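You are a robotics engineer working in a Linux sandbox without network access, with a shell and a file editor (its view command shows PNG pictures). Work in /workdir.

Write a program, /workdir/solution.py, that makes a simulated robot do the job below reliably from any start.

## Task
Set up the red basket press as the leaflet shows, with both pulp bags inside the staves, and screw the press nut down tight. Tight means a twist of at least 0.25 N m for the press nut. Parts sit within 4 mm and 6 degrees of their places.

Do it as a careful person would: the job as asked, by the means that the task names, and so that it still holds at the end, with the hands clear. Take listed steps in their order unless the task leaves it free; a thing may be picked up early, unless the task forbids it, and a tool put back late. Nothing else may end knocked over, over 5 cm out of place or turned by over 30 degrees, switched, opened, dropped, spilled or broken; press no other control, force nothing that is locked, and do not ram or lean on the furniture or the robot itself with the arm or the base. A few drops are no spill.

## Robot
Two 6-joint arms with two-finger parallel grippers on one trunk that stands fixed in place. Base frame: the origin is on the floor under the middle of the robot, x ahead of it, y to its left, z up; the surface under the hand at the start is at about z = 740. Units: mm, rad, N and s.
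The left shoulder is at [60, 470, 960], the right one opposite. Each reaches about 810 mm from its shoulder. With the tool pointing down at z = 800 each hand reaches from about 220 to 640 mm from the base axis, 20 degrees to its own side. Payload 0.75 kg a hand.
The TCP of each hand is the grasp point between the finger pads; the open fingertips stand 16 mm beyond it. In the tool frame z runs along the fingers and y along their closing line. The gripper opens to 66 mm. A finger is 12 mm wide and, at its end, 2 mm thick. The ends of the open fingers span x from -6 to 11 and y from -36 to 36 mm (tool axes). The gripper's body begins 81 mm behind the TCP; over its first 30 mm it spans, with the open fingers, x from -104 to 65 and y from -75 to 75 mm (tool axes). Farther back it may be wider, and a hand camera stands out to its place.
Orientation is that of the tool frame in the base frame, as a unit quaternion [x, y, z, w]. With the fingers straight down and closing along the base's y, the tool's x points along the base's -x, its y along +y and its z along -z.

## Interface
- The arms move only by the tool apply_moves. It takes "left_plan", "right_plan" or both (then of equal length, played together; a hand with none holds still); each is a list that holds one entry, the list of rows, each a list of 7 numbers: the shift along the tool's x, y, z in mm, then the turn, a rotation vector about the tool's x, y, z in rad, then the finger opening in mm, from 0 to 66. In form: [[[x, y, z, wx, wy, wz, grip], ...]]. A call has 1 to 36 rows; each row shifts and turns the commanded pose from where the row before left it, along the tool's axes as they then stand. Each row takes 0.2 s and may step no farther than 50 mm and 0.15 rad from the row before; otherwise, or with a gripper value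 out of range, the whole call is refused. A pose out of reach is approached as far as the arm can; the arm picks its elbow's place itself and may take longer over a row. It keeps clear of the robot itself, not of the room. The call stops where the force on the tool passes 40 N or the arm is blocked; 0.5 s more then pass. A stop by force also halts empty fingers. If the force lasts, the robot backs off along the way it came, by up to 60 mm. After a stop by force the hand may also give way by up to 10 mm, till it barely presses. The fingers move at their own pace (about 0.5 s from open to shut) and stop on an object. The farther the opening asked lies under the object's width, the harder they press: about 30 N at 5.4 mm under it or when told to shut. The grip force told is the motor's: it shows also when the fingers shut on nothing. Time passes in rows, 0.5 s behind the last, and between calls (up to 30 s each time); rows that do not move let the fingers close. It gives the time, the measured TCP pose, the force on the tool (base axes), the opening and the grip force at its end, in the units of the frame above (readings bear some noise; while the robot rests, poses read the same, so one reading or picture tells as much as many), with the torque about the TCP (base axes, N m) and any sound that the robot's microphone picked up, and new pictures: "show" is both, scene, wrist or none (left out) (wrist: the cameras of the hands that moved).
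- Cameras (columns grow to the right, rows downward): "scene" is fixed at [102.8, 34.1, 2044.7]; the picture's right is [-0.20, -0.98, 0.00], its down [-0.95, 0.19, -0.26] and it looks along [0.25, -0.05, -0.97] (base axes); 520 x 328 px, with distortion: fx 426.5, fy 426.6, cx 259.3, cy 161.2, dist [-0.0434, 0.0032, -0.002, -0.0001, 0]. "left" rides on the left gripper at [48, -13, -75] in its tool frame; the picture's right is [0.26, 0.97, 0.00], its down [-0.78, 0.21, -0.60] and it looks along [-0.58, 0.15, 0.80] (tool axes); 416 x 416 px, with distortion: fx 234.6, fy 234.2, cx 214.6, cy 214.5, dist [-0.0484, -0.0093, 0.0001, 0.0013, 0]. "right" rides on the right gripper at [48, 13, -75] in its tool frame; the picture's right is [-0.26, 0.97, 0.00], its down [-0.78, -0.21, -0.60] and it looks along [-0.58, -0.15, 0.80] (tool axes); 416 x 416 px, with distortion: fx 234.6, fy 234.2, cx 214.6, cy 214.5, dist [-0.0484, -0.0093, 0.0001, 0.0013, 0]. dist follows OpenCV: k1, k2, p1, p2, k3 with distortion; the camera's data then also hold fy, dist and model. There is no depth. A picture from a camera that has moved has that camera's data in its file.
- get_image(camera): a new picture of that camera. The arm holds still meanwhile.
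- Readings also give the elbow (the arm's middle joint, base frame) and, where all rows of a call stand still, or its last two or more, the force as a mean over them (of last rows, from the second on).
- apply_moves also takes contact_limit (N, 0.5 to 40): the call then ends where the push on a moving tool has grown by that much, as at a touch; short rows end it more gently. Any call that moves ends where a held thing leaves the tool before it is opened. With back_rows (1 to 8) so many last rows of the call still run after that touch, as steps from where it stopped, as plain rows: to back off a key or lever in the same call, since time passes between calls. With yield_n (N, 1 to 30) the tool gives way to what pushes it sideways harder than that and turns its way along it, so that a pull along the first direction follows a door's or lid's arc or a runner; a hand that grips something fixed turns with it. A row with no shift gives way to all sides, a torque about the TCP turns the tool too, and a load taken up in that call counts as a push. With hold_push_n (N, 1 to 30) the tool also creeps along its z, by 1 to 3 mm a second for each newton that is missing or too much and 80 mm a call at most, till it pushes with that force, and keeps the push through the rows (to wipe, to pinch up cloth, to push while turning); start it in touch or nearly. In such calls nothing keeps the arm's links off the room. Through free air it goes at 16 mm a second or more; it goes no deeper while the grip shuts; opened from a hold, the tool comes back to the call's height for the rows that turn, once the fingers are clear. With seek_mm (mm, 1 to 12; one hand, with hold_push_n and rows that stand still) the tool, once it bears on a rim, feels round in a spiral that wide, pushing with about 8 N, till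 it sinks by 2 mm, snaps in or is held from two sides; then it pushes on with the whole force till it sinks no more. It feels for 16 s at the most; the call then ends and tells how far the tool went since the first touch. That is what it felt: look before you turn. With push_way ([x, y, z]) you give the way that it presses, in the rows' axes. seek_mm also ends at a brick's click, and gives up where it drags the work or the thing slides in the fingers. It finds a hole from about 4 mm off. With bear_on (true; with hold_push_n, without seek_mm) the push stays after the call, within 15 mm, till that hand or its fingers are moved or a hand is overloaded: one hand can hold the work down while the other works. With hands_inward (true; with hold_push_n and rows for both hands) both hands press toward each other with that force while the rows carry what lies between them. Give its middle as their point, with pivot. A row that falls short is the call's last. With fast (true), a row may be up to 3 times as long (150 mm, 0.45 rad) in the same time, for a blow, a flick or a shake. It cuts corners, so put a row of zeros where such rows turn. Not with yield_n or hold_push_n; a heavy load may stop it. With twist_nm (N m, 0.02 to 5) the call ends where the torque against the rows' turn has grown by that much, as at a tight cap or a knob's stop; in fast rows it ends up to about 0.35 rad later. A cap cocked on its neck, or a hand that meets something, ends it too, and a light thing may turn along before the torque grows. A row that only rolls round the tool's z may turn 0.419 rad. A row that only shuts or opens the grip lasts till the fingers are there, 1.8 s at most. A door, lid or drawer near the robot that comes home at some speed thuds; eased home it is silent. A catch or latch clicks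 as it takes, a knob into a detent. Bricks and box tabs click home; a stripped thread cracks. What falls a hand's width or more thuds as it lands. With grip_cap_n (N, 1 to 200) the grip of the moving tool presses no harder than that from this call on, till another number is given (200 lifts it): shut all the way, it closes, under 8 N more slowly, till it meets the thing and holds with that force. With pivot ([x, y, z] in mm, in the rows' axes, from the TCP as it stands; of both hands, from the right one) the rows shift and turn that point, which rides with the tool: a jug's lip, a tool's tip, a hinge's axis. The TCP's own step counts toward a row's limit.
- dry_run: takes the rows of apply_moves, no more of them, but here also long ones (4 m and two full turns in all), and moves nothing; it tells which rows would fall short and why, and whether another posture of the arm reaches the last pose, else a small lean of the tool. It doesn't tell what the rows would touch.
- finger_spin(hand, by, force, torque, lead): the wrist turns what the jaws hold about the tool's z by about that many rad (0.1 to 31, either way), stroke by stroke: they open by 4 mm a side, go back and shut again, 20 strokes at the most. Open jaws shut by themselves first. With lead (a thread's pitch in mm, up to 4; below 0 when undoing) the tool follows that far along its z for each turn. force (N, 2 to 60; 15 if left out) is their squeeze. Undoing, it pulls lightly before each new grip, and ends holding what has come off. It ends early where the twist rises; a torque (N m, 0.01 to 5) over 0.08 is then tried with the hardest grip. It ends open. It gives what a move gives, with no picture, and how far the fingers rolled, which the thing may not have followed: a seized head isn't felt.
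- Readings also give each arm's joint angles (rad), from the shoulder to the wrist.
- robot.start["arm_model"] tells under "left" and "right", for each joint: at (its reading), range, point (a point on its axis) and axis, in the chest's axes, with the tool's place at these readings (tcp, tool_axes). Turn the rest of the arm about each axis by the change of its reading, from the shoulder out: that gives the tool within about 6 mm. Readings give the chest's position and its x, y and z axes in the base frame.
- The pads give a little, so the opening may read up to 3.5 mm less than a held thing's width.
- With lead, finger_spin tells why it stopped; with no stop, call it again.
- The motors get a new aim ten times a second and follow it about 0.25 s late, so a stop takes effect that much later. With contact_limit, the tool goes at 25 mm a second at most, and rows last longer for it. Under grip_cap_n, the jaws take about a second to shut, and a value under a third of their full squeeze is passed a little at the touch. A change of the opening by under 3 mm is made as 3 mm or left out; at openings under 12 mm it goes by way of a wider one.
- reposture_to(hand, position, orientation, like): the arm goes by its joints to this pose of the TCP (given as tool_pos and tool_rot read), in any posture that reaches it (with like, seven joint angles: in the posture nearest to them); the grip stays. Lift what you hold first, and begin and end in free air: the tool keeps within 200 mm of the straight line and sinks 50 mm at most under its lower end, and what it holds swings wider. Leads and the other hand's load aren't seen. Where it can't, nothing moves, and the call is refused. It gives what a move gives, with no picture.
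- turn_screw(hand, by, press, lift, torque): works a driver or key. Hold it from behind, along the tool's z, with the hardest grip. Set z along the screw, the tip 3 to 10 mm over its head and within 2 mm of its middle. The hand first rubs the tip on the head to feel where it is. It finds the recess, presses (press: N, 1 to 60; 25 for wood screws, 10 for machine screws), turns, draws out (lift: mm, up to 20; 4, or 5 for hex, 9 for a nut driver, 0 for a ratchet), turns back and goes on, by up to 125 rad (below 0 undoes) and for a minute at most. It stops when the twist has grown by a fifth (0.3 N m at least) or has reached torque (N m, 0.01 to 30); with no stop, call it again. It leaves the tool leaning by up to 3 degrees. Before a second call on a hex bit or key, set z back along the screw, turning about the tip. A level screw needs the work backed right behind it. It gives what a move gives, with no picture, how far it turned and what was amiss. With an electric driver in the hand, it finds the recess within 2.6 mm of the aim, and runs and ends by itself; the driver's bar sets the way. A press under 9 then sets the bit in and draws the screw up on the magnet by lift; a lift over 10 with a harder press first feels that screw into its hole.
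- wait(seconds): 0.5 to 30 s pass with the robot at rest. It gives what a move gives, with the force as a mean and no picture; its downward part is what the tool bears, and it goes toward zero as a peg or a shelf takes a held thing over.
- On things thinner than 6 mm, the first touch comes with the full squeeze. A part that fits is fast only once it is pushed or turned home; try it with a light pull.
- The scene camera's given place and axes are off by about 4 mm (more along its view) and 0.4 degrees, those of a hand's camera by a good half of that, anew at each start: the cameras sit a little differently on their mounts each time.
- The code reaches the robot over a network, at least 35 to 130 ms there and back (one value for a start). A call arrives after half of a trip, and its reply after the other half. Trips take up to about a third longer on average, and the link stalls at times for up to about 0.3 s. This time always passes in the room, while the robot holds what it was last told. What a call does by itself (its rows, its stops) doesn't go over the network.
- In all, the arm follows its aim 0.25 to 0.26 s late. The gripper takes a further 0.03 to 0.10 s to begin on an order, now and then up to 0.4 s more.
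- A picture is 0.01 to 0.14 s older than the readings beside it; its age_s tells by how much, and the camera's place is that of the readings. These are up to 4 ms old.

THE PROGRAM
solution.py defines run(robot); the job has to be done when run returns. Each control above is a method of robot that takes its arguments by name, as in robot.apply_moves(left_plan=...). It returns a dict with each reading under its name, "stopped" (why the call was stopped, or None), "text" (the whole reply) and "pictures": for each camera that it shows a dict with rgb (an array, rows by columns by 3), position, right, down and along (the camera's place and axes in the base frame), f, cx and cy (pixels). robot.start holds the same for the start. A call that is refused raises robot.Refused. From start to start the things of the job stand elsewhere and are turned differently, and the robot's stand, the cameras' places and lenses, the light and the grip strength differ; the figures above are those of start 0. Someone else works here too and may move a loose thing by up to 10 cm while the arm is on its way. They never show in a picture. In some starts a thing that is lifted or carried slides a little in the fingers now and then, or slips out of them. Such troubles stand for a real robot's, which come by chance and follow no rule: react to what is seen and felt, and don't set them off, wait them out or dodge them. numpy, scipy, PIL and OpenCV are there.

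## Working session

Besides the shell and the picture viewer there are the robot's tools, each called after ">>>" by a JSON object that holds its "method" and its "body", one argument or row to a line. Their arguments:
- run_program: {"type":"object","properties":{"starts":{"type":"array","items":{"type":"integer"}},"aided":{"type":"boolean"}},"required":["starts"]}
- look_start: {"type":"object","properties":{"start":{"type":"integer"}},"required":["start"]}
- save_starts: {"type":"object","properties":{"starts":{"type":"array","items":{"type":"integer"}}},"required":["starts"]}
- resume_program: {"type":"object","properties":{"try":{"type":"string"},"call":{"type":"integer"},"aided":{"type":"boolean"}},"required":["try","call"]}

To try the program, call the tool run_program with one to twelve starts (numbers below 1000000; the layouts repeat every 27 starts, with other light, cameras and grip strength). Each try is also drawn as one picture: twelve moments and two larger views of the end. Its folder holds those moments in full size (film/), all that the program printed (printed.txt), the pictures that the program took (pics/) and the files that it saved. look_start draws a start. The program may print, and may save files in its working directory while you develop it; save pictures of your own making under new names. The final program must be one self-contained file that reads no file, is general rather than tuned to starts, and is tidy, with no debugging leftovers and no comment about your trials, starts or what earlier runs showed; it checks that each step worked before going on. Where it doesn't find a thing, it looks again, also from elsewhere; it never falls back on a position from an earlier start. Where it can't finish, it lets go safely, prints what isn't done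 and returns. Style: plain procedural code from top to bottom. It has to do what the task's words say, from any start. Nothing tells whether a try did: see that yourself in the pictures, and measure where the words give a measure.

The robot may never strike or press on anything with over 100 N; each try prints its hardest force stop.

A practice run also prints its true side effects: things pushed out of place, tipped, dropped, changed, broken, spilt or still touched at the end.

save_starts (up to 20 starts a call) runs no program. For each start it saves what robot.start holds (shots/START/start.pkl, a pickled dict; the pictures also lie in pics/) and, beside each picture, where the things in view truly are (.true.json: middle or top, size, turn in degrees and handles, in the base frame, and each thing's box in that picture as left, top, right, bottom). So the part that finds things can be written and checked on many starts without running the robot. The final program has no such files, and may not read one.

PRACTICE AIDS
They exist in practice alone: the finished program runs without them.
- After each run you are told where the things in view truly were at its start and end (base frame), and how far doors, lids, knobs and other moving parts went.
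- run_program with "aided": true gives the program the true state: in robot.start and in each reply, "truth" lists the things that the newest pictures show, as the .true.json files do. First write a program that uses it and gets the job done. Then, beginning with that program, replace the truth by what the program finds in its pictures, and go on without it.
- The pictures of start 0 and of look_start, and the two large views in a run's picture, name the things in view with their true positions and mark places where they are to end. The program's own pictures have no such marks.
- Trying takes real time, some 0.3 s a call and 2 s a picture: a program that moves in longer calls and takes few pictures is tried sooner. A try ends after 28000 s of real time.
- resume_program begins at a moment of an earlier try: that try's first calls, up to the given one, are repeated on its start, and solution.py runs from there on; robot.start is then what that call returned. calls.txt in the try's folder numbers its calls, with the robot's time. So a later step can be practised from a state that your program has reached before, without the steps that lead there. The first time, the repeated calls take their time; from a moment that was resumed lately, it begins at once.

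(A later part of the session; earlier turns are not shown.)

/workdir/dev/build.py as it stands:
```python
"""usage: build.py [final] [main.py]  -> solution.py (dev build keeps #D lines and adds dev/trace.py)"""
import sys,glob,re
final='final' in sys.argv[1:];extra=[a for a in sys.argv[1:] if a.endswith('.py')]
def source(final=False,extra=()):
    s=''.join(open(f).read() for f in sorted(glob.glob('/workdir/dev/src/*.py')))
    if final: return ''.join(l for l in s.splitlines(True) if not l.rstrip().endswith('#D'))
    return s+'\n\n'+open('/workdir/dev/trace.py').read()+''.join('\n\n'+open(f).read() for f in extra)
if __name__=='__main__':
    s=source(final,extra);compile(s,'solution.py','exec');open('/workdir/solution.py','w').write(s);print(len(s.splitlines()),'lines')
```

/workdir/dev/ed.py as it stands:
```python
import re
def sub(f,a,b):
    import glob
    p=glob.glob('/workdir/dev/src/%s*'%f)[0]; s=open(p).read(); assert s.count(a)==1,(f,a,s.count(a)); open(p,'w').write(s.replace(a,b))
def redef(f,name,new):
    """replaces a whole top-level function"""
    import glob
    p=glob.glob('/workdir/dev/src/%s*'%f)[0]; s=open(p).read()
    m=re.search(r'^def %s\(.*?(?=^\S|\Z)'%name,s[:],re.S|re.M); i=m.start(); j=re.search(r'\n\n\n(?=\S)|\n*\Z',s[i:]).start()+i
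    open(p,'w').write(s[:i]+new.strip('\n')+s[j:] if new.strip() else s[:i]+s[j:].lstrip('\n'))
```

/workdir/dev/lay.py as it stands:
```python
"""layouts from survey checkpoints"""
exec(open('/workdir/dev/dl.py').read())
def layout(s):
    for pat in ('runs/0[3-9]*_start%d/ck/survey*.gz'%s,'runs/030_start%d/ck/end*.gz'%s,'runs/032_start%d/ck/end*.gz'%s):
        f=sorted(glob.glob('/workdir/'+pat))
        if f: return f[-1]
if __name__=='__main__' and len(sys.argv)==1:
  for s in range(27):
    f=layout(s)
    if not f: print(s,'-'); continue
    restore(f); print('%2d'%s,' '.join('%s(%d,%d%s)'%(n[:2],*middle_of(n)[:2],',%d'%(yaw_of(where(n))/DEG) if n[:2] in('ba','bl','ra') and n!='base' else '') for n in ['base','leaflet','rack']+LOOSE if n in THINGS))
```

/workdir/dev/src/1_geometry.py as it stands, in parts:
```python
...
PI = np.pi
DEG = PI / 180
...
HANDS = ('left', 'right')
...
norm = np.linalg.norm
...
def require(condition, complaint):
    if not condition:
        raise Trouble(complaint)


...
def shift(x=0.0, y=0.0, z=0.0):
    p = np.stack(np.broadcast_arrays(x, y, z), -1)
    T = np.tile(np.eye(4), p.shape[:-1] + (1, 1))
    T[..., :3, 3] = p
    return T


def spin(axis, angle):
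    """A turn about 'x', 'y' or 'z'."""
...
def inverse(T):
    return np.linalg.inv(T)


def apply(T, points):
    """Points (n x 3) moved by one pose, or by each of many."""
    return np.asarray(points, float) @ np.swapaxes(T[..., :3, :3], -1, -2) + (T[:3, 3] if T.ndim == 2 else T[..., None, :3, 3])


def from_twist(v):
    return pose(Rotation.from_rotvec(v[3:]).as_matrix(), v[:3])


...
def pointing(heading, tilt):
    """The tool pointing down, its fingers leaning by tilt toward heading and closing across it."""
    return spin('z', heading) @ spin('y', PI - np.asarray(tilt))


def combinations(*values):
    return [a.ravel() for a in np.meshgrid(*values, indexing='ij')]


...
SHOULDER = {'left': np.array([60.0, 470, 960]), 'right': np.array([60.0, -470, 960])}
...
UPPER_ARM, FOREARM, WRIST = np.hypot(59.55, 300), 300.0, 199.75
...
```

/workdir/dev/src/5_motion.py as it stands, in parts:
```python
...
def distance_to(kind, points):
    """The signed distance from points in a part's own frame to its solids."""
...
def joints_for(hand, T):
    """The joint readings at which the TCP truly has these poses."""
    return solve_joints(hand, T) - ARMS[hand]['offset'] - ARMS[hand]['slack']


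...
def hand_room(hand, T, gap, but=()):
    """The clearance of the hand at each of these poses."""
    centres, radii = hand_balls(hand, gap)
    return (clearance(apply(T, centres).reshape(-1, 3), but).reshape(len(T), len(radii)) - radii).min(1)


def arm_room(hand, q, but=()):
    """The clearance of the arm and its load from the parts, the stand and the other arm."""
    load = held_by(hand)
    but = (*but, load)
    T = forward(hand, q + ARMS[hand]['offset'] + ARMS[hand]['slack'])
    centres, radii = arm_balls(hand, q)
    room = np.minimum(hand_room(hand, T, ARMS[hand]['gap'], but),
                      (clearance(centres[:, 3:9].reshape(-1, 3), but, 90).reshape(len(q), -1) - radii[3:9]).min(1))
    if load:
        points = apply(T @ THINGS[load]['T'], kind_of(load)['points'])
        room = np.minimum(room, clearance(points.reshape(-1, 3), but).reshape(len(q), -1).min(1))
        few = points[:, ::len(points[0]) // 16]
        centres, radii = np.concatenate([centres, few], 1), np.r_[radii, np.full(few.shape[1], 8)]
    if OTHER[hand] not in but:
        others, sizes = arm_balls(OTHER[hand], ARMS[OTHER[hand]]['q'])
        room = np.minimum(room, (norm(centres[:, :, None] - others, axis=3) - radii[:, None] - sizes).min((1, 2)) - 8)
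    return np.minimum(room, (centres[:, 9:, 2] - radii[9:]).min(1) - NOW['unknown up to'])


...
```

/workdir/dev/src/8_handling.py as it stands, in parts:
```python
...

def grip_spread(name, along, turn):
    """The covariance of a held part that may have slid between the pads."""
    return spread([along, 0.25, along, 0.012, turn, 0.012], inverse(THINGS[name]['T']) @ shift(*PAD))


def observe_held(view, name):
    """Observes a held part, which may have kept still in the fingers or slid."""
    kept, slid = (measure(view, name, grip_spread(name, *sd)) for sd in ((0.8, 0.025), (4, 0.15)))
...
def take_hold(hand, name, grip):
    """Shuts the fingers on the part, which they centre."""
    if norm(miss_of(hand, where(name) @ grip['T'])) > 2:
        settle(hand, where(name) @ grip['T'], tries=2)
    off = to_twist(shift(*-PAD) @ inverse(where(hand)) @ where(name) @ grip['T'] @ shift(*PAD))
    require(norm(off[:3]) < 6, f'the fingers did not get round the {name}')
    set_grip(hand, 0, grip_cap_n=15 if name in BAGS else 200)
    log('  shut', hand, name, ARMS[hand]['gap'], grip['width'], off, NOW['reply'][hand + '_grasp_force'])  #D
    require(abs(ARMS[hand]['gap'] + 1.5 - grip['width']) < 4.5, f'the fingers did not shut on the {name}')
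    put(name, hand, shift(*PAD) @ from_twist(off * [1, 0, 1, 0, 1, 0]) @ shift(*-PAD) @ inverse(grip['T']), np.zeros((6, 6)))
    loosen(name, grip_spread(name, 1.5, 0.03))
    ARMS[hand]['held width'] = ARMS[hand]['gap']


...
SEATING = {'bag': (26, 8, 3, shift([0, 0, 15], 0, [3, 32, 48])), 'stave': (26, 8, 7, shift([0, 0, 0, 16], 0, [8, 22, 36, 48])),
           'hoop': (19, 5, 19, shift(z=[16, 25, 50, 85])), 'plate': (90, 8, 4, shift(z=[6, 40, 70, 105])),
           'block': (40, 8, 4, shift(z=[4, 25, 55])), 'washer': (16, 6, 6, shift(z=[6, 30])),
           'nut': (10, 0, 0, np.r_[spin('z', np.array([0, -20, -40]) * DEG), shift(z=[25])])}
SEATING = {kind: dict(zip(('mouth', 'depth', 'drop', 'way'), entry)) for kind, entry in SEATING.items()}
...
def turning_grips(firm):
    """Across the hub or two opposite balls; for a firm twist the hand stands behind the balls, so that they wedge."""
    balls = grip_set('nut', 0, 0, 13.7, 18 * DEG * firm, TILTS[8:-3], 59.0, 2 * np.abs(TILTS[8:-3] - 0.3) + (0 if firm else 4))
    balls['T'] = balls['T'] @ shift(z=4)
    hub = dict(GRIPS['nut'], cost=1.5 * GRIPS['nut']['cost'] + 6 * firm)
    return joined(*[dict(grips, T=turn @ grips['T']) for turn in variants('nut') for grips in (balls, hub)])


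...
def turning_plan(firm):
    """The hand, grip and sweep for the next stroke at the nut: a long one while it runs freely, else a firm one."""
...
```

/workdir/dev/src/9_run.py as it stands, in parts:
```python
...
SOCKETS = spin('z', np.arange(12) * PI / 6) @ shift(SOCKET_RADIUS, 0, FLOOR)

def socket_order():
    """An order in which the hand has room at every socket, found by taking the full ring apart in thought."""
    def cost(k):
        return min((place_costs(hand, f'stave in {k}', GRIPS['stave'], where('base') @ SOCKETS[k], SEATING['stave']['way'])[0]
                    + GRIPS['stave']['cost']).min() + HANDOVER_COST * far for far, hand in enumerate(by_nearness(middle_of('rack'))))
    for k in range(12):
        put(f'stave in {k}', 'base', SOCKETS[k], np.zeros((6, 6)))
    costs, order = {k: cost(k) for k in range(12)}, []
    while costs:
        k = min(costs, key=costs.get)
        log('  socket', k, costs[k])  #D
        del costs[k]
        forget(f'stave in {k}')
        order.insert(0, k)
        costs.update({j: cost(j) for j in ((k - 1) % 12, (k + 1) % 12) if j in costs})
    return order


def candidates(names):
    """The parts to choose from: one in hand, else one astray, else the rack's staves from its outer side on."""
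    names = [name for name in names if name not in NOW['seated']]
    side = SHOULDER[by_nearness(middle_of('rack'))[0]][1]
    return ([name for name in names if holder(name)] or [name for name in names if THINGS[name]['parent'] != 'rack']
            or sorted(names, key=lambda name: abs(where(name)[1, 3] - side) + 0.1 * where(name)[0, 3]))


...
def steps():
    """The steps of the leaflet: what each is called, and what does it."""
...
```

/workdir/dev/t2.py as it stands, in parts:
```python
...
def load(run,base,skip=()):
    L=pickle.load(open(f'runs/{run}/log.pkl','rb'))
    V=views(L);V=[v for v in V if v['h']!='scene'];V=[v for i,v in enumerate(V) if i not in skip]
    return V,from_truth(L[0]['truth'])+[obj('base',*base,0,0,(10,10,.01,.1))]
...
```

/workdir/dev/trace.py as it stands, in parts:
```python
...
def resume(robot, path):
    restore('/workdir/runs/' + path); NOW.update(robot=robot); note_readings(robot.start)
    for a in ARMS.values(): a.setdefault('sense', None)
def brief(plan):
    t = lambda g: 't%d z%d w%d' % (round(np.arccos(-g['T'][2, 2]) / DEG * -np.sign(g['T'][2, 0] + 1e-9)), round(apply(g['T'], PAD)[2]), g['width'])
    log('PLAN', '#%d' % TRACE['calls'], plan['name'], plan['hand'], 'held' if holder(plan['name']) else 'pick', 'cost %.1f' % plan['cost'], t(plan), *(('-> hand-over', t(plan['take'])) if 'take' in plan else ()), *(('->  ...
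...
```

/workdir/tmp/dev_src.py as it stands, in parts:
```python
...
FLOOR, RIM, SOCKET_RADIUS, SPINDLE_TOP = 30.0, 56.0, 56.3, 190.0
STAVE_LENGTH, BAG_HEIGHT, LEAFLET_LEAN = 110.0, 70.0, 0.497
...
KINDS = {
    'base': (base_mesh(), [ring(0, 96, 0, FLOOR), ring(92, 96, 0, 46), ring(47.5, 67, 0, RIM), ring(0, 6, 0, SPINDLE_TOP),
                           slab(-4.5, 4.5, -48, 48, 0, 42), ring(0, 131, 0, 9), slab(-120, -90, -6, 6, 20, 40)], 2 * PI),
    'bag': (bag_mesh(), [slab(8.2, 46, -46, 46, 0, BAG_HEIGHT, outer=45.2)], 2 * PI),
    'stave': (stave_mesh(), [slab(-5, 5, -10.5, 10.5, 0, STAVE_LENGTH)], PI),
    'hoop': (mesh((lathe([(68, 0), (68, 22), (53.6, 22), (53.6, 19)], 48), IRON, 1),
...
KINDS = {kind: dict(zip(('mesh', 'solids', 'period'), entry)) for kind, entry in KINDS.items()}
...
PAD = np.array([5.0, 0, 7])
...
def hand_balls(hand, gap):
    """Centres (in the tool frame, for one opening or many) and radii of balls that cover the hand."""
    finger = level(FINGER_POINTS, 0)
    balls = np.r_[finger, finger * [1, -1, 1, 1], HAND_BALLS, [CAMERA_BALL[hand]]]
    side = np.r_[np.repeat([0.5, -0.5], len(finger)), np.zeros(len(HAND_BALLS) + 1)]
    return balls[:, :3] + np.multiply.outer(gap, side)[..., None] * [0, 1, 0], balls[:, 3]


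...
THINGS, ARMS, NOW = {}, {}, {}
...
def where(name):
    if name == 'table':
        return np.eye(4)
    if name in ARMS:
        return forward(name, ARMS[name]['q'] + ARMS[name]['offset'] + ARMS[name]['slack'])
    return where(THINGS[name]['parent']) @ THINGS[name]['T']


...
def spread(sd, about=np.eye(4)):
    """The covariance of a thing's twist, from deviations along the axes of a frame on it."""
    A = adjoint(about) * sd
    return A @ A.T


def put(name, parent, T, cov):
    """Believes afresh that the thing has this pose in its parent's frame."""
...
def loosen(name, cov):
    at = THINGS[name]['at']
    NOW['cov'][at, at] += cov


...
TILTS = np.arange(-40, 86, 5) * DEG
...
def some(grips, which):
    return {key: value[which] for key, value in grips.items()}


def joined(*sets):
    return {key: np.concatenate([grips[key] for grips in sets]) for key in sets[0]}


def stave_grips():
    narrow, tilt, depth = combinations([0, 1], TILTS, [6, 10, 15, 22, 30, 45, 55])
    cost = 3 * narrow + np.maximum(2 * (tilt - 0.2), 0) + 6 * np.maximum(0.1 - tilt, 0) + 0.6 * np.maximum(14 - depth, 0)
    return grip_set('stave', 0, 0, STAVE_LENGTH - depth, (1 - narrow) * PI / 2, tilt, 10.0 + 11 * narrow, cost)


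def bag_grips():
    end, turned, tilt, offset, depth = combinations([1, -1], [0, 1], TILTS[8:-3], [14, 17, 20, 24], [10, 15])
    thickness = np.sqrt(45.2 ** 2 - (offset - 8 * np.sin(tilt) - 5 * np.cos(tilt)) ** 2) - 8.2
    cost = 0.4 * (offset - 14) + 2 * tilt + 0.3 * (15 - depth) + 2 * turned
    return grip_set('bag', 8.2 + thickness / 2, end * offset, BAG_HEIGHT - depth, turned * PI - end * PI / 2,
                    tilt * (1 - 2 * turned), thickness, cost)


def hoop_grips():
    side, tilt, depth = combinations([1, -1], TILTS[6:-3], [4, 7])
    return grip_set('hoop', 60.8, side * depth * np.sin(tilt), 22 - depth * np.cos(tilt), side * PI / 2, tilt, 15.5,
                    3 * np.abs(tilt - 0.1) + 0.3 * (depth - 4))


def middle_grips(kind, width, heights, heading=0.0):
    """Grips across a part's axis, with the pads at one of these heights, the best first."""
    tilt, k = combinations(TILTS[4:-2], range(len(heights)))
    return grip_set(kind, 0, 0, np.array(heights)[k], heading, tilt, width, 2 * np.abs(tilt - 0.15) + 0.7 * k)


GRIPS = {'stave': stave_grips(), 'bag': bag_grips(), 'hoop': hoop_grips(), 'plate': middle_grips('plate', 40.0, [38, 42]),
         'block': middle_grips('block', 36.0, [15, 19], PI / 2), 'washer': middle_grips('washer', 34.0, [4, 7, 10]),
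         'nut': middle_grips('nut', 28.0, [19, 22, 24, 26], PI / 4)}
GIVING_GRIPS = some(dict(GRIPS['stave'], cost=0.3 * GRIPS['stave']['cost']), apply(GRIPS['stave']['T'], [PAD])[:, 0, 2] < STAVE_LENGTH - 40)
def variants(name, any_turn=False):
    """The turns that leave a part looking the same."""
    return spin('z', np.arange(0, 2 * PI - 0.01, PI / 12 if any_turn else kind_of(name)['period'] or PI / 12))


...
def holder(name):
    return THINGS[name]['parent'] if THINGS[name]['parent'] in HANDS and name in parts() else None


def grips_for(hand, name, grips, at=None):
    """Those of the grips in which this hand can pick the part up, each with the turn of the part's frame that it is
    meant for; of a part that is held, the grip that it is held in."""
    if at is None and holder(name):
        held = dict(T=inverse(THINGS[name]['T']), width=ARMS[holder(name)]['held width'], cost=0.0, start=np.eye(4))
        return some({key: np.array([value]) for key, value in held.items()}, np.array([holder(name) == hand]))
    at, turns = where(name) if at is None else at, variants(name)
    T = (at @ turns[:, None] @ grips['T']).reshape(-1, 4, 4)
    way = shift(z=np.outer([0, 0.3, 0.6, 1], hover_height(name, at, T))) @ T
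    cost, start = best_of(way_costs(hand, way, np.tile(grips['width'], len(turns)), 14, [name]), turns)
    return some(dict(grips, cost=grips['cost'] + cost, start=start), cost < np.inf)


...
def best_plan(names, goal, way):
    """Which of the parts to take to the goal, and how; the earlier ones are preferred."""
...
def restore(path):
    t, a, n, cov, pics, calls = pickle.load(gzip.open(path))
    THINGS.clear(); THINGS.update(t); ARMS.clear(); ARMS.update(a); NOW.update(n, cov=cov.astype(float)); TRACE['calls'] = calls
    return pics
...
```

```bash
cd /workdir && cat dev/src/4_*; ls runs | tail -70 | tr '\n' ' '; du -sh runs; df -h /workdir | tail -1
```

```text
# ---------------------------------------------------------------- finding a part from scratch

WORKSPACE = (245, 790, -570, 450)
ON_TABLE = np.array([1, 1, 0.02, 2e-4, 2e-4, 0])
UPRIGHT = {'washer': shift(z=17)}
NOTHING = [np.zeros((0, 4, 3)), np.zeros((0, 3))]


def tones(rgb):
    """Brightness and two colour ratios, each scaled by how much it may vary on one material."""
    r, g, b = np.moveaxis(np.log(np.asarray(rgb, np.float32) + 12), -1, 0)
    return np.stack([g / 0.5, (r - g) / 0.16, (g - b) / 0.2], -1)


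def balanced_tones(view):
    """The picture's tones, shifted so that the table has its usual ones."""
    if 'tones' not in view:
        x, y = combinations(np.arange(280, 700, 8.0), np.arange(-500, 500, 8.0))
        uv = pixels(view, apply(inverse(view['camera']), np.c_[x, y, np.full(len(x), TABLE)]))
        u, v = uv[in_picture(view, uv)].astype(int).T
        seen = tones(view['rgb'])
        table = seen[v, u]
        table = table[np.abs(table - tones(WOOD))[:, 1:].max(1) < 1.6]
        view['tones'] = seen + (tones(WOOD) - np.median(table, 0) if len(table) > 50 else 0)
    return view['tones']


def colour_share(view, shape, T, others):
    """How well the mesh, and the table round it, explain the colours of the picture (0 to 1)."""
    eye = view['camera'][:3, 3]
    quads = apply(T, shape['quads'])
    area = norm(np.cross(quads[:, 2] - quads[:, 0], quads[:, 3] - quads[:, 1]), axis=1)
    area *= np.maximum((unit(eye - quads.mean(1)) * normals(quads)).sum(1), 0)
    points = np.einsum('nk,nkj->nj', RANDOM.dirichlet(np.ones(4), 200), quads[RANDOM.choice(len(quads), 200, p=area / area.sum())])
    low, high = quads.min((0, 1))[:2], quads.max((0, 1))[:2]
    points = np.r_[points, level((low + high) / 2 + circle(1, 40) * ((high - low) * 0.6 + 12), TABLE)]
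    uv = pixels(view, apply(inverse(view['camera']), points))
    met, colour = cast(eye, unit(points - eye), np.r_[others[0], quads], np.r_[others[1], shape['colour']])
    ok = in_picture(view, uv) & (met > norm(points - eye, axis=1) - 1)
    u, v = np.rint(uv[ok]).astype(int).T
    alike = np.exp(-0.25 * ((balanced_tones(view)[v, u] - tones(colour[ok])) ** 2).sum(1))
    own, round_it = np.split(alike, [ok[:200].sum()])
    return (0.1 + own.mean()) * min(1, (round_it.sum() + 2) / (len(round_it) + 2) / 0.5) if len(own) > 10 else 0.0


def edge_maps(view):
    """For each of 12 directions, how much the picture has an edge across it there or close by."""
    if 'maps' not in view:
        G = gradients(view, 0.9)[79:-79, 79:-79]
        maps = [norm(G[..., :3] * np.cos(a) + G[..., 3:] * np.sin(a), axis=2) for a in np.arange(12) * PI / 12]
        maps = [np.tanh(1.5 * np.maximum(m - 1.3 * maps[k - 6], 0)).astype(np.float32) for k, m in enumerate(maps)]
        view['maps'] = np.array([cv2.blur(cv2.dilate(m, np.ones((2, 2))), (2, 2), anchor=(0, 0)) for m in maps])
    return view['maps']


def covered(view, quads):
    """The pixels that these faces cover."""
    X = apply(inverse(view['camera']), quads)
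    X = X[(X[..., 2].min(1) > 4) & ((normals(X) * X[:, 0]).sum(1) < 0)]
    mask = np.zeros(view['size'][::-1], np.uint8)
    for quad in np.clip(pixels(view, X), -3e3, 3e3).astype(np.int32):
        cv2.fillConvexPoly(mask, quad, 1)
    return mask


def likely_poses(view, name, rest, area, count):
    """Poses on the table at which the part's edges would lie best on those of the picture."""
    kind, (shape, members) = kind_of(name), shape_of(name)
    hidden = np.pad(cv2.dilate(covered(view, backdrop(view, members + ['stand'])[0]), np.ones((3, 3))), 1, constant_values=1)
    maps = np.where(hidden, np.float32(0.15), edge_maps(view))
    period = kind['period'] if rest[2, 2] > 0.9 else 2 * PI
    yaws = {'base': [0], 'leaflet': [-0.26, 0.26], 'rack': [-0.52, 0, 0.52]}.get(name, np.arange(0, period or 0.1, PI / 6))
    middle = apply(rest, kind['middle']) * [1, 1, 0]
    centred = shift(*-middle) @ rest
    centre = [(area[0] + area[1]) / 2, (area[2] + area[3]) / 2, TABLE]
    step = np.clip(1.5 * min(norm(centre - view['camera'][:3, 3]), 1.3 * (view['camera'][2, 3] - TABLE)) / view['f'], 2, 5)
    turns = int(np.ceil(0.25 * kind['radius'] / step)) if period else 1
    xs, ys = [np.linspace(a, b, 2 * int(np.ceil((b - a) / step / 30)) + 1) for a, b in (area[:2], area[2:])]
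    dx, dy, turn = combinations(*[np.arange(a[0] - a[1], a[1] - a[0], step) for a in (xs, ys)], ((np.arange(turns) + 0.5) / turns - 0.5) * PI / 6)
    moves = np.c_[dx, dy, 0 * dx, 0 * dx, 0 * dx, turn].T.astype(np.float32)
    found = []
    for x, y, yaw in zip(*combinations(xs[1::2], ys[1::2], yaws)):
        T = shift(x, y, TABLE)
        samples = edge_samples(view, shape, T @ spin('z', yaw) @ centred, NOTHING, 60 if kind['radius'] < 60 else 200, border=-60)
        if samples is None:
            continue
        motion = samples['motion'] @ adjoint(inverse(spin('z', yaw) @ centred))
        at = (samples['uv'][..., None].astype(np.float32) + 1.5 + motion.astype(np.float32) @ moves).astype(np.int32)
        across = np.rint(np.arctan2(samples['across'][:, 1], samples['across'][:, 0]) * 12 / PI).astype(int) % 12
        score = samples['trust'] @ maps[across[:, None], np.clip(at[:, 1], 0, maps.shape[1] - 1), np.clip(at[:, 0], 0, maps.shape[2] - 1)]
        for _ in range(2):
            k = score.argmax()
            found.append((score[k] / samples['trust'].sum(), x + dx[k], y + dy[k], yaw + turn[k]))
            score[np.hypot(dx - dx[k], dy - dy[k]) < 25] = 0
    chosen = []
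    for entry in sorted(found, reverse=True):
        if len(chosen) < count and sum(np.hypot(entry[1] - c[1], entry[2] - c[2]) < 25 for c in chosen) < 2:
            chosen.append(entry)
    return [shift(x, y, TABLE) @ spin('z', yaw) @ centred for _, x, y, yaw in chosen]


def table_spread(name, T, sd, turn):
    """The covariance of a part that can only slide and turn on the table."""
    about = inverse(T) @ shift(*apply(T, kind_of(name)['middle']))
    return spread(ON_TABLE * sd + [0, 0, 0, 0, 0, turn * (kind_of(name)['period'] > 0)], about)


def search(views, name, area=WORKSPACE, rests=None, count=8):
    """The place in the area that the pictures together favour for the part: (merit, pose), or (0, None)."""
    shape, members = shape_of(name)
    others = [backdrop(view, members + ['stand']) for view in views]
    best = 0, None
    for first in views:
        for T in [T for rest in rests or [UPRIGHT.get(name, np.eye(4))] for T in likely_poses(first, name, rest, area, count)]:
            if clearance(apply(T, [kind_of(name)['middle']]), members + ['stand'])[0] < 2:
                continue
            merits, weights = [0], [0.25]
            for view, rest_of_scene in sorted(zip(views, others), key=lambda pair: pair[0] is not first):
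                fit = fit_edges(view, shape, T, table_spread(name, T, 3.5, 0.06), rest_of_scene)
                if fit is not None:
                    fitted = T @ from_twist(fit['twist'])
                    merits.append((fit['match'] - 0.4) * colour_share(view, shape, fitted, rest_of_scene) ** 0.5)
                    weights.append(np.sqrt(min(fit['count'], 120) / 60) * min(1, fit['share'] / 0.4))
                    T = fitted if view is first else T
                    trace_search(view, name, fitted, fit, merits[-1])  #D
                if view is first and merits[-1] < 0.07:
                    break
            if np.average(merits, weights=weights) > best[0]:
                best = np.average(merits, weights=weights), T
    return best
002_start1 004_start0 005_start0 006_start11 007_start22 007_start3 007_start4 008_start1 009_start1 009_start13 010_start1 011_start1 012_start1 012_start5 013_start1 014_start1 015_start1 016_start1 017_start1 018_start1 019_start1 020_start1 021_start1 022_start1 023_start1 024_start1 025_start1 026_start1 027_start1 028_start1 029_start1 030_start0 030_start11 030_start13 030_start14 030_start16 030_start19 030_start2 030_start24 030_start25 030_start26 030_start3 030_start8 031_start0 031_start14 031_start3 032_start10 032_start12 032_start15 032_start17 032_start18 032_start20 032_start21 032_start4 032_start5 032_start6 032_start7 032_start9 033_start6 034_start6 035_start6 036_start10 037_start21 1.5G	runs
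/dev/vda        252G  4.0G   78G   5% /
```

```bash
cd /workdir && export OMP_NUM_THREADS=1 OPENBLAS_NUM_THREADS=1 && cat dev/dl.py dev/m8.py && python - <<'E'
exec(open('dev/ed.py').read())
s=open('dev/lay.py').read()
s=s.replace("for pat in ('runs/0[3-9]*_start%d/ck/survey*.gz'%s,'runs/030_start%d/ck/end*.gz'%s,'runs/032_start%d/ck/end*.gz'%s):","for pat in ('runs/03[1-9]*_start%d/ck/survey*.gz'%s,'runs/0[4-9]*_start%d/ck/survey*.gz'%s,'runs/030_start%d/ck/end*.gz'%s,'runs/032_start%d/ck/end*.gz'%s):")
open('dev/lay.py','w').write(s)
E
cat > dev/p1.py <<'E'
"""p1.py [-k kinds] starts: offline planning of the whole job on a survey checkpoint"""
exec(open('/workdir/dev/dl.py').read())
exec('def layout'+open('/workdir/dev/lay.py').read().split('def layout')[1].split('if __name__')[0])
args=sys.argv[1:]; only=None
if args[0]=='-k': only=args[1].split(','); args=args[2:]
def offline(s):
    f=layout(s)
    if not f: return
    restore(f); NOW.update({'unknown up to':0,'seated':[]}); out=[]
    t0=time.time()
    if only and 'stave' not in only: globals()['socket_order']=lambda: range(12)
    for label,step,*a in steps():
        if not a:
            if only and 'turn' not in only: continue
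            try:
                put('nut','base',shift(z=185),np.eye(6))
                for firm in (False,True):
                    p=turning_plan(firm); out.append('%s%d/%.0f'%(p['hand'][0],p['sweep']/DEG+.5,p['cost']))
            except Trouble as e: out.append('TURN!')
            continue
        names,seat=a; k=names[0].split()[0]
        if names[0] not in THINGS: out.append(k+'?'); continue
        p=dict(name=candidates(names)[0])
        if not only or k in only:
            try: p=best_plan(candidates(names),where('base')@seat,SEATING[k]['way'])
            except Trouble: out.append(k+':NONE')
            else: out.append(('' if k=='stave' else k+':')+p['hand'][0]+('H' if 'take' in p else 'T' if 'spot' in p else '')+'%.0f'%p['cost']+('s%d'%round(p['skew']/DEG) if p.get('skew') else ''))
        put(p['name'],'base',seat,np.eye(6)); NOW['seated'].append(p['name'])
    print('%2d'%s,' '.join(out),'%.0fs'%(time.time()-t0),flush=True)
for r in args: offline(int(r))
E
python dev/lay.py; (python dev/p1.py -k bag,hoop,plate,block,washer,nut,turn 0 2 3 4 5 6 7 8 9 10 11 12 > tmp/a.txt & python dev/p1.py -k bag,hoop,plate,block,washer,nut,turn 13 14 15 16 17 18 19 20 21 24 25 26 > tmp/b.txt; wait; cat tmp/a.txt tmp/b.txt)
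```

```text
import sys,json,glob
sys.path.insert(0,'/workdir/dev')
from build import source
exec(compile(source(),'/workdir/tmp/dev_src.py','exec'));open('/workdir/tmp/dev_src.py','w').write(source())
from PIL import Image
def tile(ims,cols,out='/workdir/tmp/m.png'):
    h=max(i.shape[0] for i in ims);w=max(i.shape[1] for i in ims);W=np.zeros((h*((len(ims)+cols-1)//cols),w*min(cols,len(ims)),3),np.uint8)
    for k,i in enumerate(ims): W[k//cols*h:k//cols*h+i.shape[0],k%cols*w:k%cols*w+i.shape[1]]=i
    Image.fromarray(W).save(out)
def overlay(rgb,pts,sc=2,text=''):
    im=cv2.resize(np.asarray(rgb).astype(np.uint8),None,fx=sc,fy=sc,interpolation=cv2.INTER_CUBIC)
    for uv,col in pts:
        for u in uv: cv2.circle(im,(int((u[0]+.5)*sc*8-4),int((u[1]+.5)*sc*8-4)),6,col,-1,cv2.LINE_AA,3)
    if rgb.shape[0]==rgb.shape[1]: im=np.ascontiguousarray(im[::-1,::-1])
    cv2.putText(im,text,(4,16),0,.55,(255,255,0),1,cv2.LINE_AA)
    return im
def picture_at(run,call):
    """restores the state in which picture #call was taken, and gives its view"""
    d=glob.glob('/workdir/runs/'+run)[0]
    if d not in LOGS: LOGS[d]=pickle.load(open(d+'/calls.pkl','rb'))
    calls=[c for c,n,k,r in LOGS[d][0] if n=='get_image']
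    files=[f for f in sorted(glob.glob(d+'/pics/*.png'),key=lambda f:int(f.split('/')[-1].split('_')[0])) if not f.split('/')[-1].startswith('000_')][-len(calls):]
    (cam,p),=restore(d+'/ck/pic%04d.gz'%call).items()
    p['rgb']=np.array(Image.open(files[calls.index(call)]).convert('RGB'))
    class R:
        def get_image(s,camera): return dict(pictures={cam:p})
    NOW['robot']=R(); return look(cam)
LOGS={}
def show_edges(view,w=150,sc=4,text=''):
    s,found,res,x=TRACE['edges']; uv=s['uv']; m=(uv.min(0)+uv.max(0))/2; off=np.clip(m-w/2,0,np.array(view['size'])-w).astype(int)
    rgb=view['rgb'][off[1]:off[1]+w,off[0]:off[0]+w]; rgb=255*(rgb/max(np.percentile(rgb,99),1)).clip(0,1)**0.8
    return overlay(rgb,[((uv-off)[found>.5],(0,255,0)),((uv-off)[found<=.5],(255,0,255))],sc,text)
def rest(robot):
    resume(robot, CK)
    for label, *step in list(steps_after)[SKIP:]:
        log('STEP', label); persist(*step); checkpoint('step')
    stand_back()
steps_after = [('nut', advance, ['nut'], shift(z=NUT_SEAT)), ('screwing', screw_down)]
CK, SKIP = '032_start21/ck/step0935.gz', 0
def run(robot): traced(robot, rest)
 0 ba(489,-51) le(744,-166) ra(509,218,-4) ho(561,-226) pl(393,-205) ba(469,77,-75) ba(312,-54,39) nu(345,-391) wa(350,-305) bl(548,-397,69)
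1 -
 2 ba(547,55) le(762,-59) ra(551,279,-3) ho(551,-160) pl(401,-179) ba(353,-8,103) ba(358,123,-47) nu(412,-316) wa(490,-306) bl(588,-322,134)
 3 ba(488,-3) le(745,-133) ra(564,256,22) ho(503,-188) pl(341,-215) ba(334,-90,34) ba(325,111,-101) nu(287,-330) wa(433,-340) bl(577,-372,147)
 4 ba(485,-47) le(760,-154) ra(444,189,20) ho(554,-257) pl(346,-269) ba(322,-106,-170) ba(368,10,-43) nu(346,-378) wa(460,-410) bl(591,-394,84)
 5 ba(480,-51) le(718,-195) ra(404,214,-4) ho(501,-242) pl(331,-247) ba(286,-112,-165) ba(305,24,-170) wa(450,-359)
 6 ba(533,-46) le(750,-45) ra(500,219,-5) ho(552,-257) pl(352,-203) ba(374,-14,-28) ba(332,236,-179) nu(386,-382) wa(478,-403) bl(571,-412,121)
 7 ba(488,-47) le(730,-134) ra(436,224,-9) ho(498,-279) pl(302,-249) ba(323,-7,149) ba(340,-119,35) nu(361,-351) bl(615,-396,106)
 8 ba(489,-4) le(712,-37) ra(531,275,3) ho(438,-205) pl(279,-217) ba(354,137,62) ba(275,3,161) bl(581,-323,157)
 9 ba(489,-3) le(745,-28) ra(494,277,19) ho(481,-221) pl(308,-251) ba(305,-17,-3) ba(268,244,-163) nu(346,-389) wa(539,-365) bl(723,-371,-13)
10 ba(488,-52) le(725,-64) ra(430,205,-23) ho(527,-291) pl(358,-199) ba(335,-87,98) ba(276,16,161) nu(332,-319) wa(451,-413) bl(589,-429,133)
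11 ba(491,-102) le(737,-163) ra(473,183,8) ho(542,-274) pl(341,-260) ba(323,-374,83) ba(315,-120,-58) nu(297,-493) wa(506,-390) bl(741,-464,124)
12 ba(483,-98) le(746,-247) ra(395,136,2) ho(517,-263) pl(337,-296) ba(356,-189,107) ba(296,-56,113) nu(344,-465) wa(448,-445) bl(538,-454,60)
13 ba(587,0) le(850,-105) ra(505,229,-5) ho(639,-166) pl(479,-202) ba(418,61,93) ba(407,-24,-12) nu(446,-337) wa(544,-301) bl(687,-360,93)
14 ba(489,-147) le(745,-212) ra(458,79,9) ho(534,-318) pl(338,-374) ba(287,138,-7) ba(310,-160,148) nu(286,-498) wa(363,-488) bl(462,-514,24)
15 ba(537,45) le(796,-18) ra(435,234,-4) ho(585,-141) pl(365,-304) ba(355,-36,116) ba(344,58,-75) nu(425,-180) wa(473,-297) bl(588,-296,120)
16 ba(534,-149) le(750,-170) ra(445,106,-2) ho(573,-302) pl(381,-358) ba(425,-57,-13) ba(358,-208,-90) nu(341,-513) wa(457,-483) bl(630,-454,59)
17 ba(490,4) le(727,5) ra(446,259,0) ho(525,-161) pl(337,-286) ba(326,71,-59) ba(318,-109,-62) nu(418,-414) wa(556,-376) bl(704,-348,36)
18 ba(489,2) le(764,-81) ra(504,268,30) ho(535,-164) pl(313,-202) ba(340,-71,-102) ba(308,67,9) nu(332,-356) wa(458,-357) bl(653,-372,6)
19 ba(489,100) le(739,-51) ra(527,365,29) ho(526,-86) pl(339,-51) ba(273,180,178) ba(358,179,123) nu(291,-252) wa(471,-229) bl(479,-310,94)
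20 ba(485,-102) le(745,-139) ra(473,178,-18) ho(530,-294) pl(330,-353) ba(319,4,109) ba(297,-174,127) wa(482,-499) bl(703,-429,150)
21 ba(535,59) le(785,4) ra(504,321,3) ho(519,-168) pl(372,-171) ba(378,-33,-139) ba(358,121,71) nu(401,-294) wa(486,-282) bl(699,-316,71)
22 -
23 -
24 ba(541,46) le(761,-127) ra(542,321,-21) ho(561,-128) pl(347,-182) ba(395,111,138) ba(349,-7,-86) nu(379,-310) wa(602,-273) bl(527,-356,73)
25 ba(483,-4) le(727,-117) ra(398,260,-8) ho(511,-165) pl(331,-176) ba(323,91,90) ba(591,122,-16) nu(593,-402) wa(448,-361) bl(569,-317,69)
26 ba(532,-153) le(774,-306) ra(498,110,-21) ho(582,-386) pl(387,-350) ba(351,-88,80) ba(355,-192,-41) nu(339,-510) wa(510,-539) bl(609,-257,93)
 0 bag:r3 bag:l7 hoop:r1 plate:r1 block:r2 washer:r3 nut:r1 r90/6 r15/13 14s
 2 bag:l5 bag:l6 hoop:r3 plate:r3 block:r9 washer:r4 nut:r5 l90/8 l15/13 8s
 3 bag:r4 bag:l7 hoop:r2 plate:r1 block:r2 washer:r3 nut:r1 r90/8 l15/13 10s
 4 bag:r3 bag:l13 hoop:r1 plate:r1 block:r4 washer:r3 nut:r1 r90/6 r15/13 14s
 5 bag:r3 bag:r6 hoop:r1 plate:r0 block? washer:r1 nut? r90/6 r15/13 12s
 6 bag:l9 bag:lT14 hoop:r2 plate:r1 block:r3 washer:r3 nut:r1 r90/7 r15/13 18s
 7 bag:r3 bag:l7 hoop:r1 plate:r1 block:r4 washer? nut:r1 r90/6 r15/13 10s
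 8 bag:l5 bag:l6 hoop:r2 plate:r1 block:r2 washer? nut? r90/8 l15/13 7s
 9 bag:l5 bag:l12 hoop:r2 plate:r1 block:NONE washer:r3 nut:r1 r90/8 l15/13 14s
10 bag:r4 bag:l7 hoop:r1 plate:r0 block:r1 washer:r3 nut:r1 r90/6 r15/13 12s
11 bag:r5 bag:r7 hoop:r1 plate:r0 block:r3 washer:r2 nut:r0 r90/6 r15/13 15s
12 bag:r4 bag:r14 hoop:r1 plate:r0 block:r1 washer:r2 nut:r0 r90/6 r15/13 17s
13 bag:NONE bag:rT17 hoop:r3 plate:r3 block:rT17 washer:r4 nut:r5 l75/15 r15/15 105s
14 bag:r3 bag:r8 hoop:r1 plate:r0 block:r1 washer:r2 nut:r0 r90/2 r15/13 17s
15 bag:l8 bag:r11 hoop:r3 plate:r2 block:rT10 washer:r4 nut:r5 l90/8 l15/13 7s
16 bag:r4 bag:rT14 hoop:r1 plate:r0 block:r1 washer:r2 nut:r0 r90/6 r15/13 24s
17 bag:l4 bag:r6 hoop:r2 plate:r1 block:NONE washer:r3 nut:r2 l90/8 l15/13 9s
18 bag:r4 bag:l8 hoop:r2 plate:r1 block:NONE washer:r3 nut:r2 l90/8 l15/13 10s
19 bag:l3 bag:l8 hoop:r3 plate:l0 block:r12 washer:r4 nut:r6 l90/6 l15/13 12s
20 bag:r6 bag:r6 hoop:r1 plate:r0 block:r5 washer:r2 nut? r90/6 r15/13 14s
21 bag:l5 bag:l7 hoop:r3 plate:r3 block:r7 washer:r4 nut:r6 l90/8 l15/13 8s
24 bag:l6 bag:l6 hoop:r3 plate:r3 block:r7 washer:r4 nut:r5 l90/8 l15/13 8s
25 bag:l7 bag:NONE hoop:r2 plate:r1 block:r2 washer:r3 nut:r1 r90/8 l15/13 9s
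26 bag:r3 bag:r10 hoop:r1 plate:r0 block:NONE washer:r2 nut:r0 r90/6 r15/13 16s
```

```bash
cd /workdir && export OMP_NUM_THREADS=1 OPENBLAS_NUM_THREADS=1 && cp -r dev/src tmp/src_037 && python - <<'E'
exec(open('dev/ed.py').read())
redef('7','grip_set','''
def grip_set(kind, x, y, z, heading, tilt, width, cost, skew=0.0):
    """Tool poses in the part's frame that put the pads at these points, less those where the hand would meet the part.
    A skewed grip is turned off the part's faces, so that a far part can be reached."""
    x, y, z, heading, tilt, width, cost, skew = np.broadcast_arrays(x, y, z, heading, tilt, width, cost, skew)
    T = shift(x, y, z) @ pointing(heading + skew, tilt) @ shift(*-PAD)
    fits = np.ones(len(T), bool)
    for hand in HANDS:
        centres, radii = hand_balls(hand, width + 3.0)
        fits &= (distance_to(KINDS[kind], apply(T, centres).reshape(-1, 3)).reshape(len(T), -1) - 1.2 * radii).min(1) > 0
    return some(dict(T=T, width=width, cost=cost, skew=skew), fits)
''')
redef('7','stave_grips','''
def stave_grips():
    """Across the faces, across the edges, or from corner to corner."""
    tilt, depth = combinations(TILTS, [6, 10, 15, 22, 30, 45, 55])
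    cost = np.maximum(2 * (tilt - 0.2), 0) + 6 * np.maximum(0.1 - tilt, 0) + 0.6 * np.maximum(14 - depth, 0)
    grips = joined(*[grip_set('stave', 0, 0, STAVE_LENGTH - depth, heading, tilt, width, cost + toll, skew) for heading, skew, width, toll
                     in ((PI / 2, 0.0, 10.0, 0), (0, 0.0, 21.0, 3), (0, 0.44, 22.4, 6), (0, -0.44, 22.4, 6))])
    return some(grips, (grips['skew'] == 0) | np.isin(np.rint(apply(grips['T'], [PAD])[:, 0, 2]), STAVE_LENGTH - np.array([10, 15, 22])))
''')
redef('7','bag_grips','''
def bag_grips():
    end, turned, tilt, offset, depth, skew = combinations([1, -1], [0, 1], TILTS[8:-3], [14, 17, 20, 24], [10, 15], [0, 0.2, 0.35])
    thickness = np.sqrt(45.2 ** 2 - (offset - 8 * np.sin(tilt) - 5 * np.cos(tilt)) ** 2) - 8.2
    cost = 0.4 * (offset - 14) + 2 * tilt + 0.3 * (15 - depth) + 2 * turned + 20 * skew
    return grip_set('bag', 8.2 + thickness / 2, end * offset, BAG_HEIGHT - depth, turned * PI - end * PI / 2,
                    tilt * (1 - 2 * turned), thickness + 6 * skew, cost, end * skew)


def block_grips():
    skew, offset, tilt, height = combinations(0.2 * np.arange(-2, 3), [0, 22], TILTS[4:-2], [15, 19])
    width = (36 + (14 + 24 * np.abs(tilt)) * np.abs(np.sin(skew))) / np.cos(skew)
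    cost = 2 * np.abs(tilt - 0.15) + 0.17 * (height - 15) + 0.1 * offset + 18 * np.abs(skew)
    return grip_set('block', 0, -offset, height, PI / 2, tilt, width, cost, skew)
''')
sub('7',"'block': middle_grips('block', 36.0, [15, 19], PI / 2), ","'block': block_grips(), ")
sub('7',"cost=0.0, start=np.eye(4))","cost=0.0, skew=0.0, start=np.eye(4))")
redef('8','grip_spread','''
def grip_spread(name, along, turn):
    """The covariance of a held part that may have slid between the pads or, in a skewed grip, turned to face them."""
    pad = inverse(THINGS[name]['T']) @ shift(*PAD)
    return (spread([along, 0.25, along, 0.012, turn, 0.012], pad)
            + spread([0, 0, 0, 0, 0, 3 * turn * ARMS[holder(name)]['skew']], shift(*pad[:3, 3])))
''')
sub('8',"""    require(abs(ARMS[hand]['gap'] + 1.5 - grip['width']) < 4.5, f'the fingers did not shut on the {name}')
    put(name, hand, shift(*PAD) @ from_twist(off * [1, 0, 1, 0, 1, 0]) @ shift(*-PAD) @ inverse(grip['T']), np.zeros((6, 6)))
    loosen(name, grip_spread(name, 1.5, 0.03))
    ARMS[hand]['held width'] = ARMS[hand]['gap']
""","""    short = grip['width'] - 1.5 - ARMS[hand]['gap']
    require(-4.5 < short < 4.5 + (name == 'block') * (grip['width'] - 36), f'the fingers did not shut on the {name}')
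    pad = shift(*apply(grip['T'], PAD))
    squared = pad @ spin('z', grip['skew'] * (short > 4.5)) @ inverse(pad)
    put(name, hand, shift(*PAD) @ from_twist(off * [1, 0, 1, 0, 1, 0]) @ shift(*-PAD) @ inverse(grip['T']) @ squared, np.zeros((6, 6)))
    ARMS[hand].update({'held width': ARMS[hand]['gap'], 'skew': grip['skew']})
    loosen(name, grip_spread(name, 1.5, 0.03))
""")
s=open('dev/trace.py').read()
s=s.replace("round(apply(g['T'], PAD)[2]), g['width'])","round(apply(g['T'], PAD)[2]), g['width']) + (' skew %d' % round(g['skew'] / DEG) if g['skew'] else '')").replace("a.setdefault('sense', None)","a.setdefault('sense', None); a.setdefault('skew', 0.0)")
open('dev/trace.py','w').write(s)
E
python - <<'E'
exec(open('dev/dl.py').read())
for k,g in GRIPS.items(): print(k,len(g['T']),dict(zip(*np.unique(g['skew'].round(2),return_counts=True))))
print(len(GIVING_GRIPS['T']))
E
(python dev/p1.py -k bag,block 2 4 6 9 12 15 16 17 18 19 > tmp/a.txt & python dev/p1.py -k bag,block 13 21 24 25 26 > tmp/b.txt; wait; cat tmp/a.txt tmp/b.txt); (python dev/p1.py -k stave 13  > tmp/a.txt & python dev/p1.py -k stave 2 24 > tmp/b.txt; wait; cat tmp/a.txt tmp/b.txt)
```

```text
stave 520 {np.float64(-0.44): np.int64(78), np.float64(0.0): np.int64(364), np.float64(0.44): np.int64(78)}
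bag 672 {np.float64(-0.2): np.int64(96), np.float64(-0.0): np.int64(480), np.float64(0.2): np.int64(96)}
hoop 52 {np.float64(0.0): np.int64(52)}
plate 40 {np.float64(0.0): np.int64(40)}
block 392 {np.float64(-0.4): np.int64(76), np.float64(-0.2): np.int64(80), np.float64(0.0): np.int64(80), np.float64(0.2): np.int64(80), np.float64(0.4): np.int64(76)}
washer 60 {np.float64(0.0): np.int64(60)}
nut 49 {np.float64(0.0): np.int64(49)}
104
 2 bag:l5 bag:l6 block:r8 5s
 4 bag:r3 bag:l13 block:r4 9s
 6 bag:l9 bag:lT14 block:r3 19s
 9 bag:l5 bag:l12 block:r15s-23 22s
12 bag:r4 bag:r14 block:r1 7s
15 bag:l8 bag:r11 block:rT10 8s
16 bag:r4 bag:rT14 block:r1 19s
17 bag:l4 bag:r6 block:r9s11 4s
18 bag:r4 bag:l8 block:r9s-23 6s
19 bag:l3 bag:l8 block:r7s-11 5s
13 bag:NONE bag:rT17 block:r10s-11 160s
21 bag:l5 bag:l7 block:r7 4s
24 bag:l6 bag:l6 block:r7s-11 5s
25 bag:l7 bag:lT23s11 block:r2 8s
26 bag:r3 bag:r10 block:r12 3s
13 stave:NONE lH6 lH4 lH5 l3 l2 l1 l2 r4 lH6 lH6 l12 272s
 2 l5 lH6 l1 l0 l0 l0 l4 lH6 l2 l17 l15s-25 l18 60s
24 l5 lH6 l1 l0 l0 l1 l5 lH4 l3 lT11 l15s-25 lT14 79s
```

```bash
cd /workdir && export OMP_NUM_THREADS=1 OPENBLAS_NUM_THREADS=1 && cat > tmp/t1.py <<'E'
exec(open('/workdir/dev/dl.py').read())
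exec('def layout'+open('/workdir/dev/lay.py').read().split('def layout')[1].split('if __name__')[0])
restore(layout(13)); NOW.update({'unknown up to':0,'seated':[]})
print(where('base')[:3,3], {h:ARMS[h]['offset']/DEG for h in HANDS})
def report(name,goal,way,G):
  for hand in HANDS:
    for t in variants(name):
        T=goal@way[:,None]@t@G['T']; w=norm(T[...,:3,3]-WRIST*T[...,:3,2]-SHOULDER[hand],axis=-1)
        room=np.min([hand_room(hand,s,G['width']+6,[name]) for s in T],0)
        q=joints_for(hand,T)
        for k in np.argsort(w.max(0)+1000*(room<1.5))[:5]:
            print(hand,'skew %.2f tilt %d'%(G['skew'][k],np.arccos(-G['T'][k,2,2])/DEG),apply(G['T'][k],PAD).round(),w[:,k].round(),room[k].round(1),q[0,k])
report('bag 0',where('base')@shift(z=FLOOR),SEATING['bag']['way'],GRIPS['bag'])
report('stave 0',where('base')@SOCKETS[0],SEATING['stave']['way'],GRIPS['stave'])
E
python tmp/t1.py; python - <<'E'
import json
for s in (13,14):
    for t in json.load(open('/workdir/shots/%d/pics/000_scene.true.json'%s))[:40] if False else []: pass
import glob
print(glob.glob('/workdir/shots/13/*')+glob.glob('/workdir/shots/13/*/*'))
E
```

```text
[569.98  -0.57 739.95] {'left': array([ 0.06,  0.07, -0.11, -0.22,  0.16,  0.61]), 'right': array([ 0.15, -0.08, -0.01, -0.77,  0.23, -1.09])}
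left skew 0.00 tilt 65 [25. 24. 60.] [597. 596. 609.] 3.1 [-0.46  1.26  0.54 -1.19  1.06  1.6 ]
left skew 0.00 tilt 65 [26. 20. 60.] [599. 598. 612.] 4.3 [-0.46  1.28  0.5  -1.18  1.07  1.57]
left skew 0.00 tilt 65 [26. 17. 60.] [601. 600. 613.] 3.0 [-0.47  1.3   0.46 -1.17  1.07  1.55]
left skew 0.00 tilt 59 [25. 24. 55.] [600. 600. 613.] 9.4 [-0.47  1.28  0.47 -1.07  1.07  1.49]
left skew 0.00 tilt 59 [25. 24. 60.] [600. 600. 614.] 9.4 [-0.47  1.27  0.48 -1.06  1.08  1.48]
right skew -0.00 tilt 70 [ 25. -24.  60.] [593. 591. 604.] 5.7 [0.43 1.28 0.61 1.35 1.06 1.42]
right skew -0.00 tilt 70 [ 25. -24.  60.] [594. 592. 605.] 9.3 [ 0.44  1.26  0.6   1.34  1.06 -1.7 ]
right skew -0.00 tilt 70 [ 25. -24.  55.] [594. 592. 605.] 9.3 [ 0.44  1.28  0.59  1.34  1.06 -1.71]
right skew -0.00 tilt 70 [ 26. -20.  60.] [595. 593. 606.] 4.5 [0.44 1.29 0.57 1.34 1.06 1.44]
right skew -0.00 tilt 65 [ 25. -24.  60.] [594. 593. 606.] 7.9 [0.44 1.26 0.59 1.23 1.05 1.51]
left skew 0.00 tilt 85 [  0.   0. 104.] [595. 594. 593. 603.] 2.7 [-0.92  1.28  0.57  1.69  0.92 -1.87]
left skew 0.00 tilt 85 [  0.   0. 100.] [596. 594. 593. 603.] 2.7 [-0.92  1.29  0.57  1.69  0.92 -1.88]
left skew 0.00 tilt 85 [ 0.  0. 95.] [596. 595. 594. 603.] 2.7 [-0.92  1.3   0.56  1.69  0.92 -1.88]
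left skew 0.00 tilt 85 [ 0.  0. 88.] [597. 595. 594. 603.] 2.7 [-0.92  1.32  0.54  1.69  0.92 -1.88]
left skew 0.00 tilt 85 [ 0.  0. 80.] [598. 596. 595. 604.] 2.7 [-0.92  1.35  0.52  1.7   0.92 -1.89]
left skew 0.00 tilt 85 [  0.   0. 104.] [628. 627. 626. 640.] 13.2 [-0.44  1.46  0.2  -1.51  1.13  1.62]
left skew 0.00 tilt 85 [  0.   0. 100.] [628. 627. 626. 640.] 10.0 [-0.44  1.47  0.2  -1.51  1.13  1.62]
left skew 0.00 tilt 85 [ 0.  0. 95.] [628. 627. 626. 640.] 6.3 [-0.44  1.48  0.2  -1.52  1.13  1.63]
left skew 0.00 tilt 80 [  0.   0. 104.] [627. 627. 626. 641.] 24.2 [-0.44  1.43  0.2  -1.4   1.12  1.54]
left skew 0.00 tilt 80 [  0.   0. 100.] [628. 627. 626. 641.] 20.8 [-0.44  1.44  0.2  -1.4   1.12  1.55]
right skew 0.00 tilt 85 [  0.   0. 104.] [594. 593. 592. 602.] 2.7 [ 0.91  1.28  0.58 -1.67  0.92  1.89]
right skew 0.00 tilt 85 [  0.   0. 100.] [595. 594. 593. 602.] 2.7 [ 0.91  1.29  0.58 -1.67  0.92  1.89]
right skew 0.00 tilt 85 [ 0.  0. 95.] [595. 594. 593. 602.] 2.7 [ 0.91  1.3   0.57 -1.68  0.92  1.9 ]
right skew 0.00 tilt 85 [ 0.  0. 88.] [596. 595. 593. 602.] 2.7 [ 0.91  1.32  0.55 -1.68  0.92  1.9 ]
right skew 0.00 tilt 85 [ 0.  0. 80.] [597. 595. 594. 603.] 2.7 [ 0.91  1.34  0.53 -1.68  0.92  1.91]
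right skew 0.00 tilt 40 [ 0.  0. 95.] [639. 641. 643. 656.] 5.0 [ 0.83  1.27  0.2  -0.52  1.21 -2.22]
right skew 0.00 tilt 40 [  0.   0. 100.] [640. 642. 644. 656.] 7.6 [ 0.83  1.26  0.2  -0.52  1.21 -2.22]
right skew 0.00 tilt 40 [  0.   0. 104.] [640. 642. 644. 657.] 10.1 [ 0.83  1.26  0.2  -0.52  1.22 -2.23]
right skew 0.00 tilt 35 [ 0.  0. 95.] [650. 652. 654. 667.] 4.7 [ 0.81  1.25  0.2  -0.44  1.27 -2.27]
right skew 0.00 tilt 35 [  0.   0. 100.] [651. 653. 655. 668.] 8.6 [ 0.81  1.25  0.2  -0.44  1.28 -2.27]
['/workdir/shots/13/start.pkl', '/workdir/shots/13/pics', '/workdir/shots/13/pics/000_scene.png', '/workdir/shots/13/pics/000_left.json', '/workdir/shots/13/pics/000_left.png', '/workdir/shots/13/pics/000_scene.json', '/workdir/shots/13/pics/000_scene.true.json', '/workdir/shots/13/pics/000_right.true.json', '/workdir/shots/13/pics/000_right.png', '/workdir/shots/13/pics/000_left.true.json', '/workdir/shots/13/pics/000_right.json']
```

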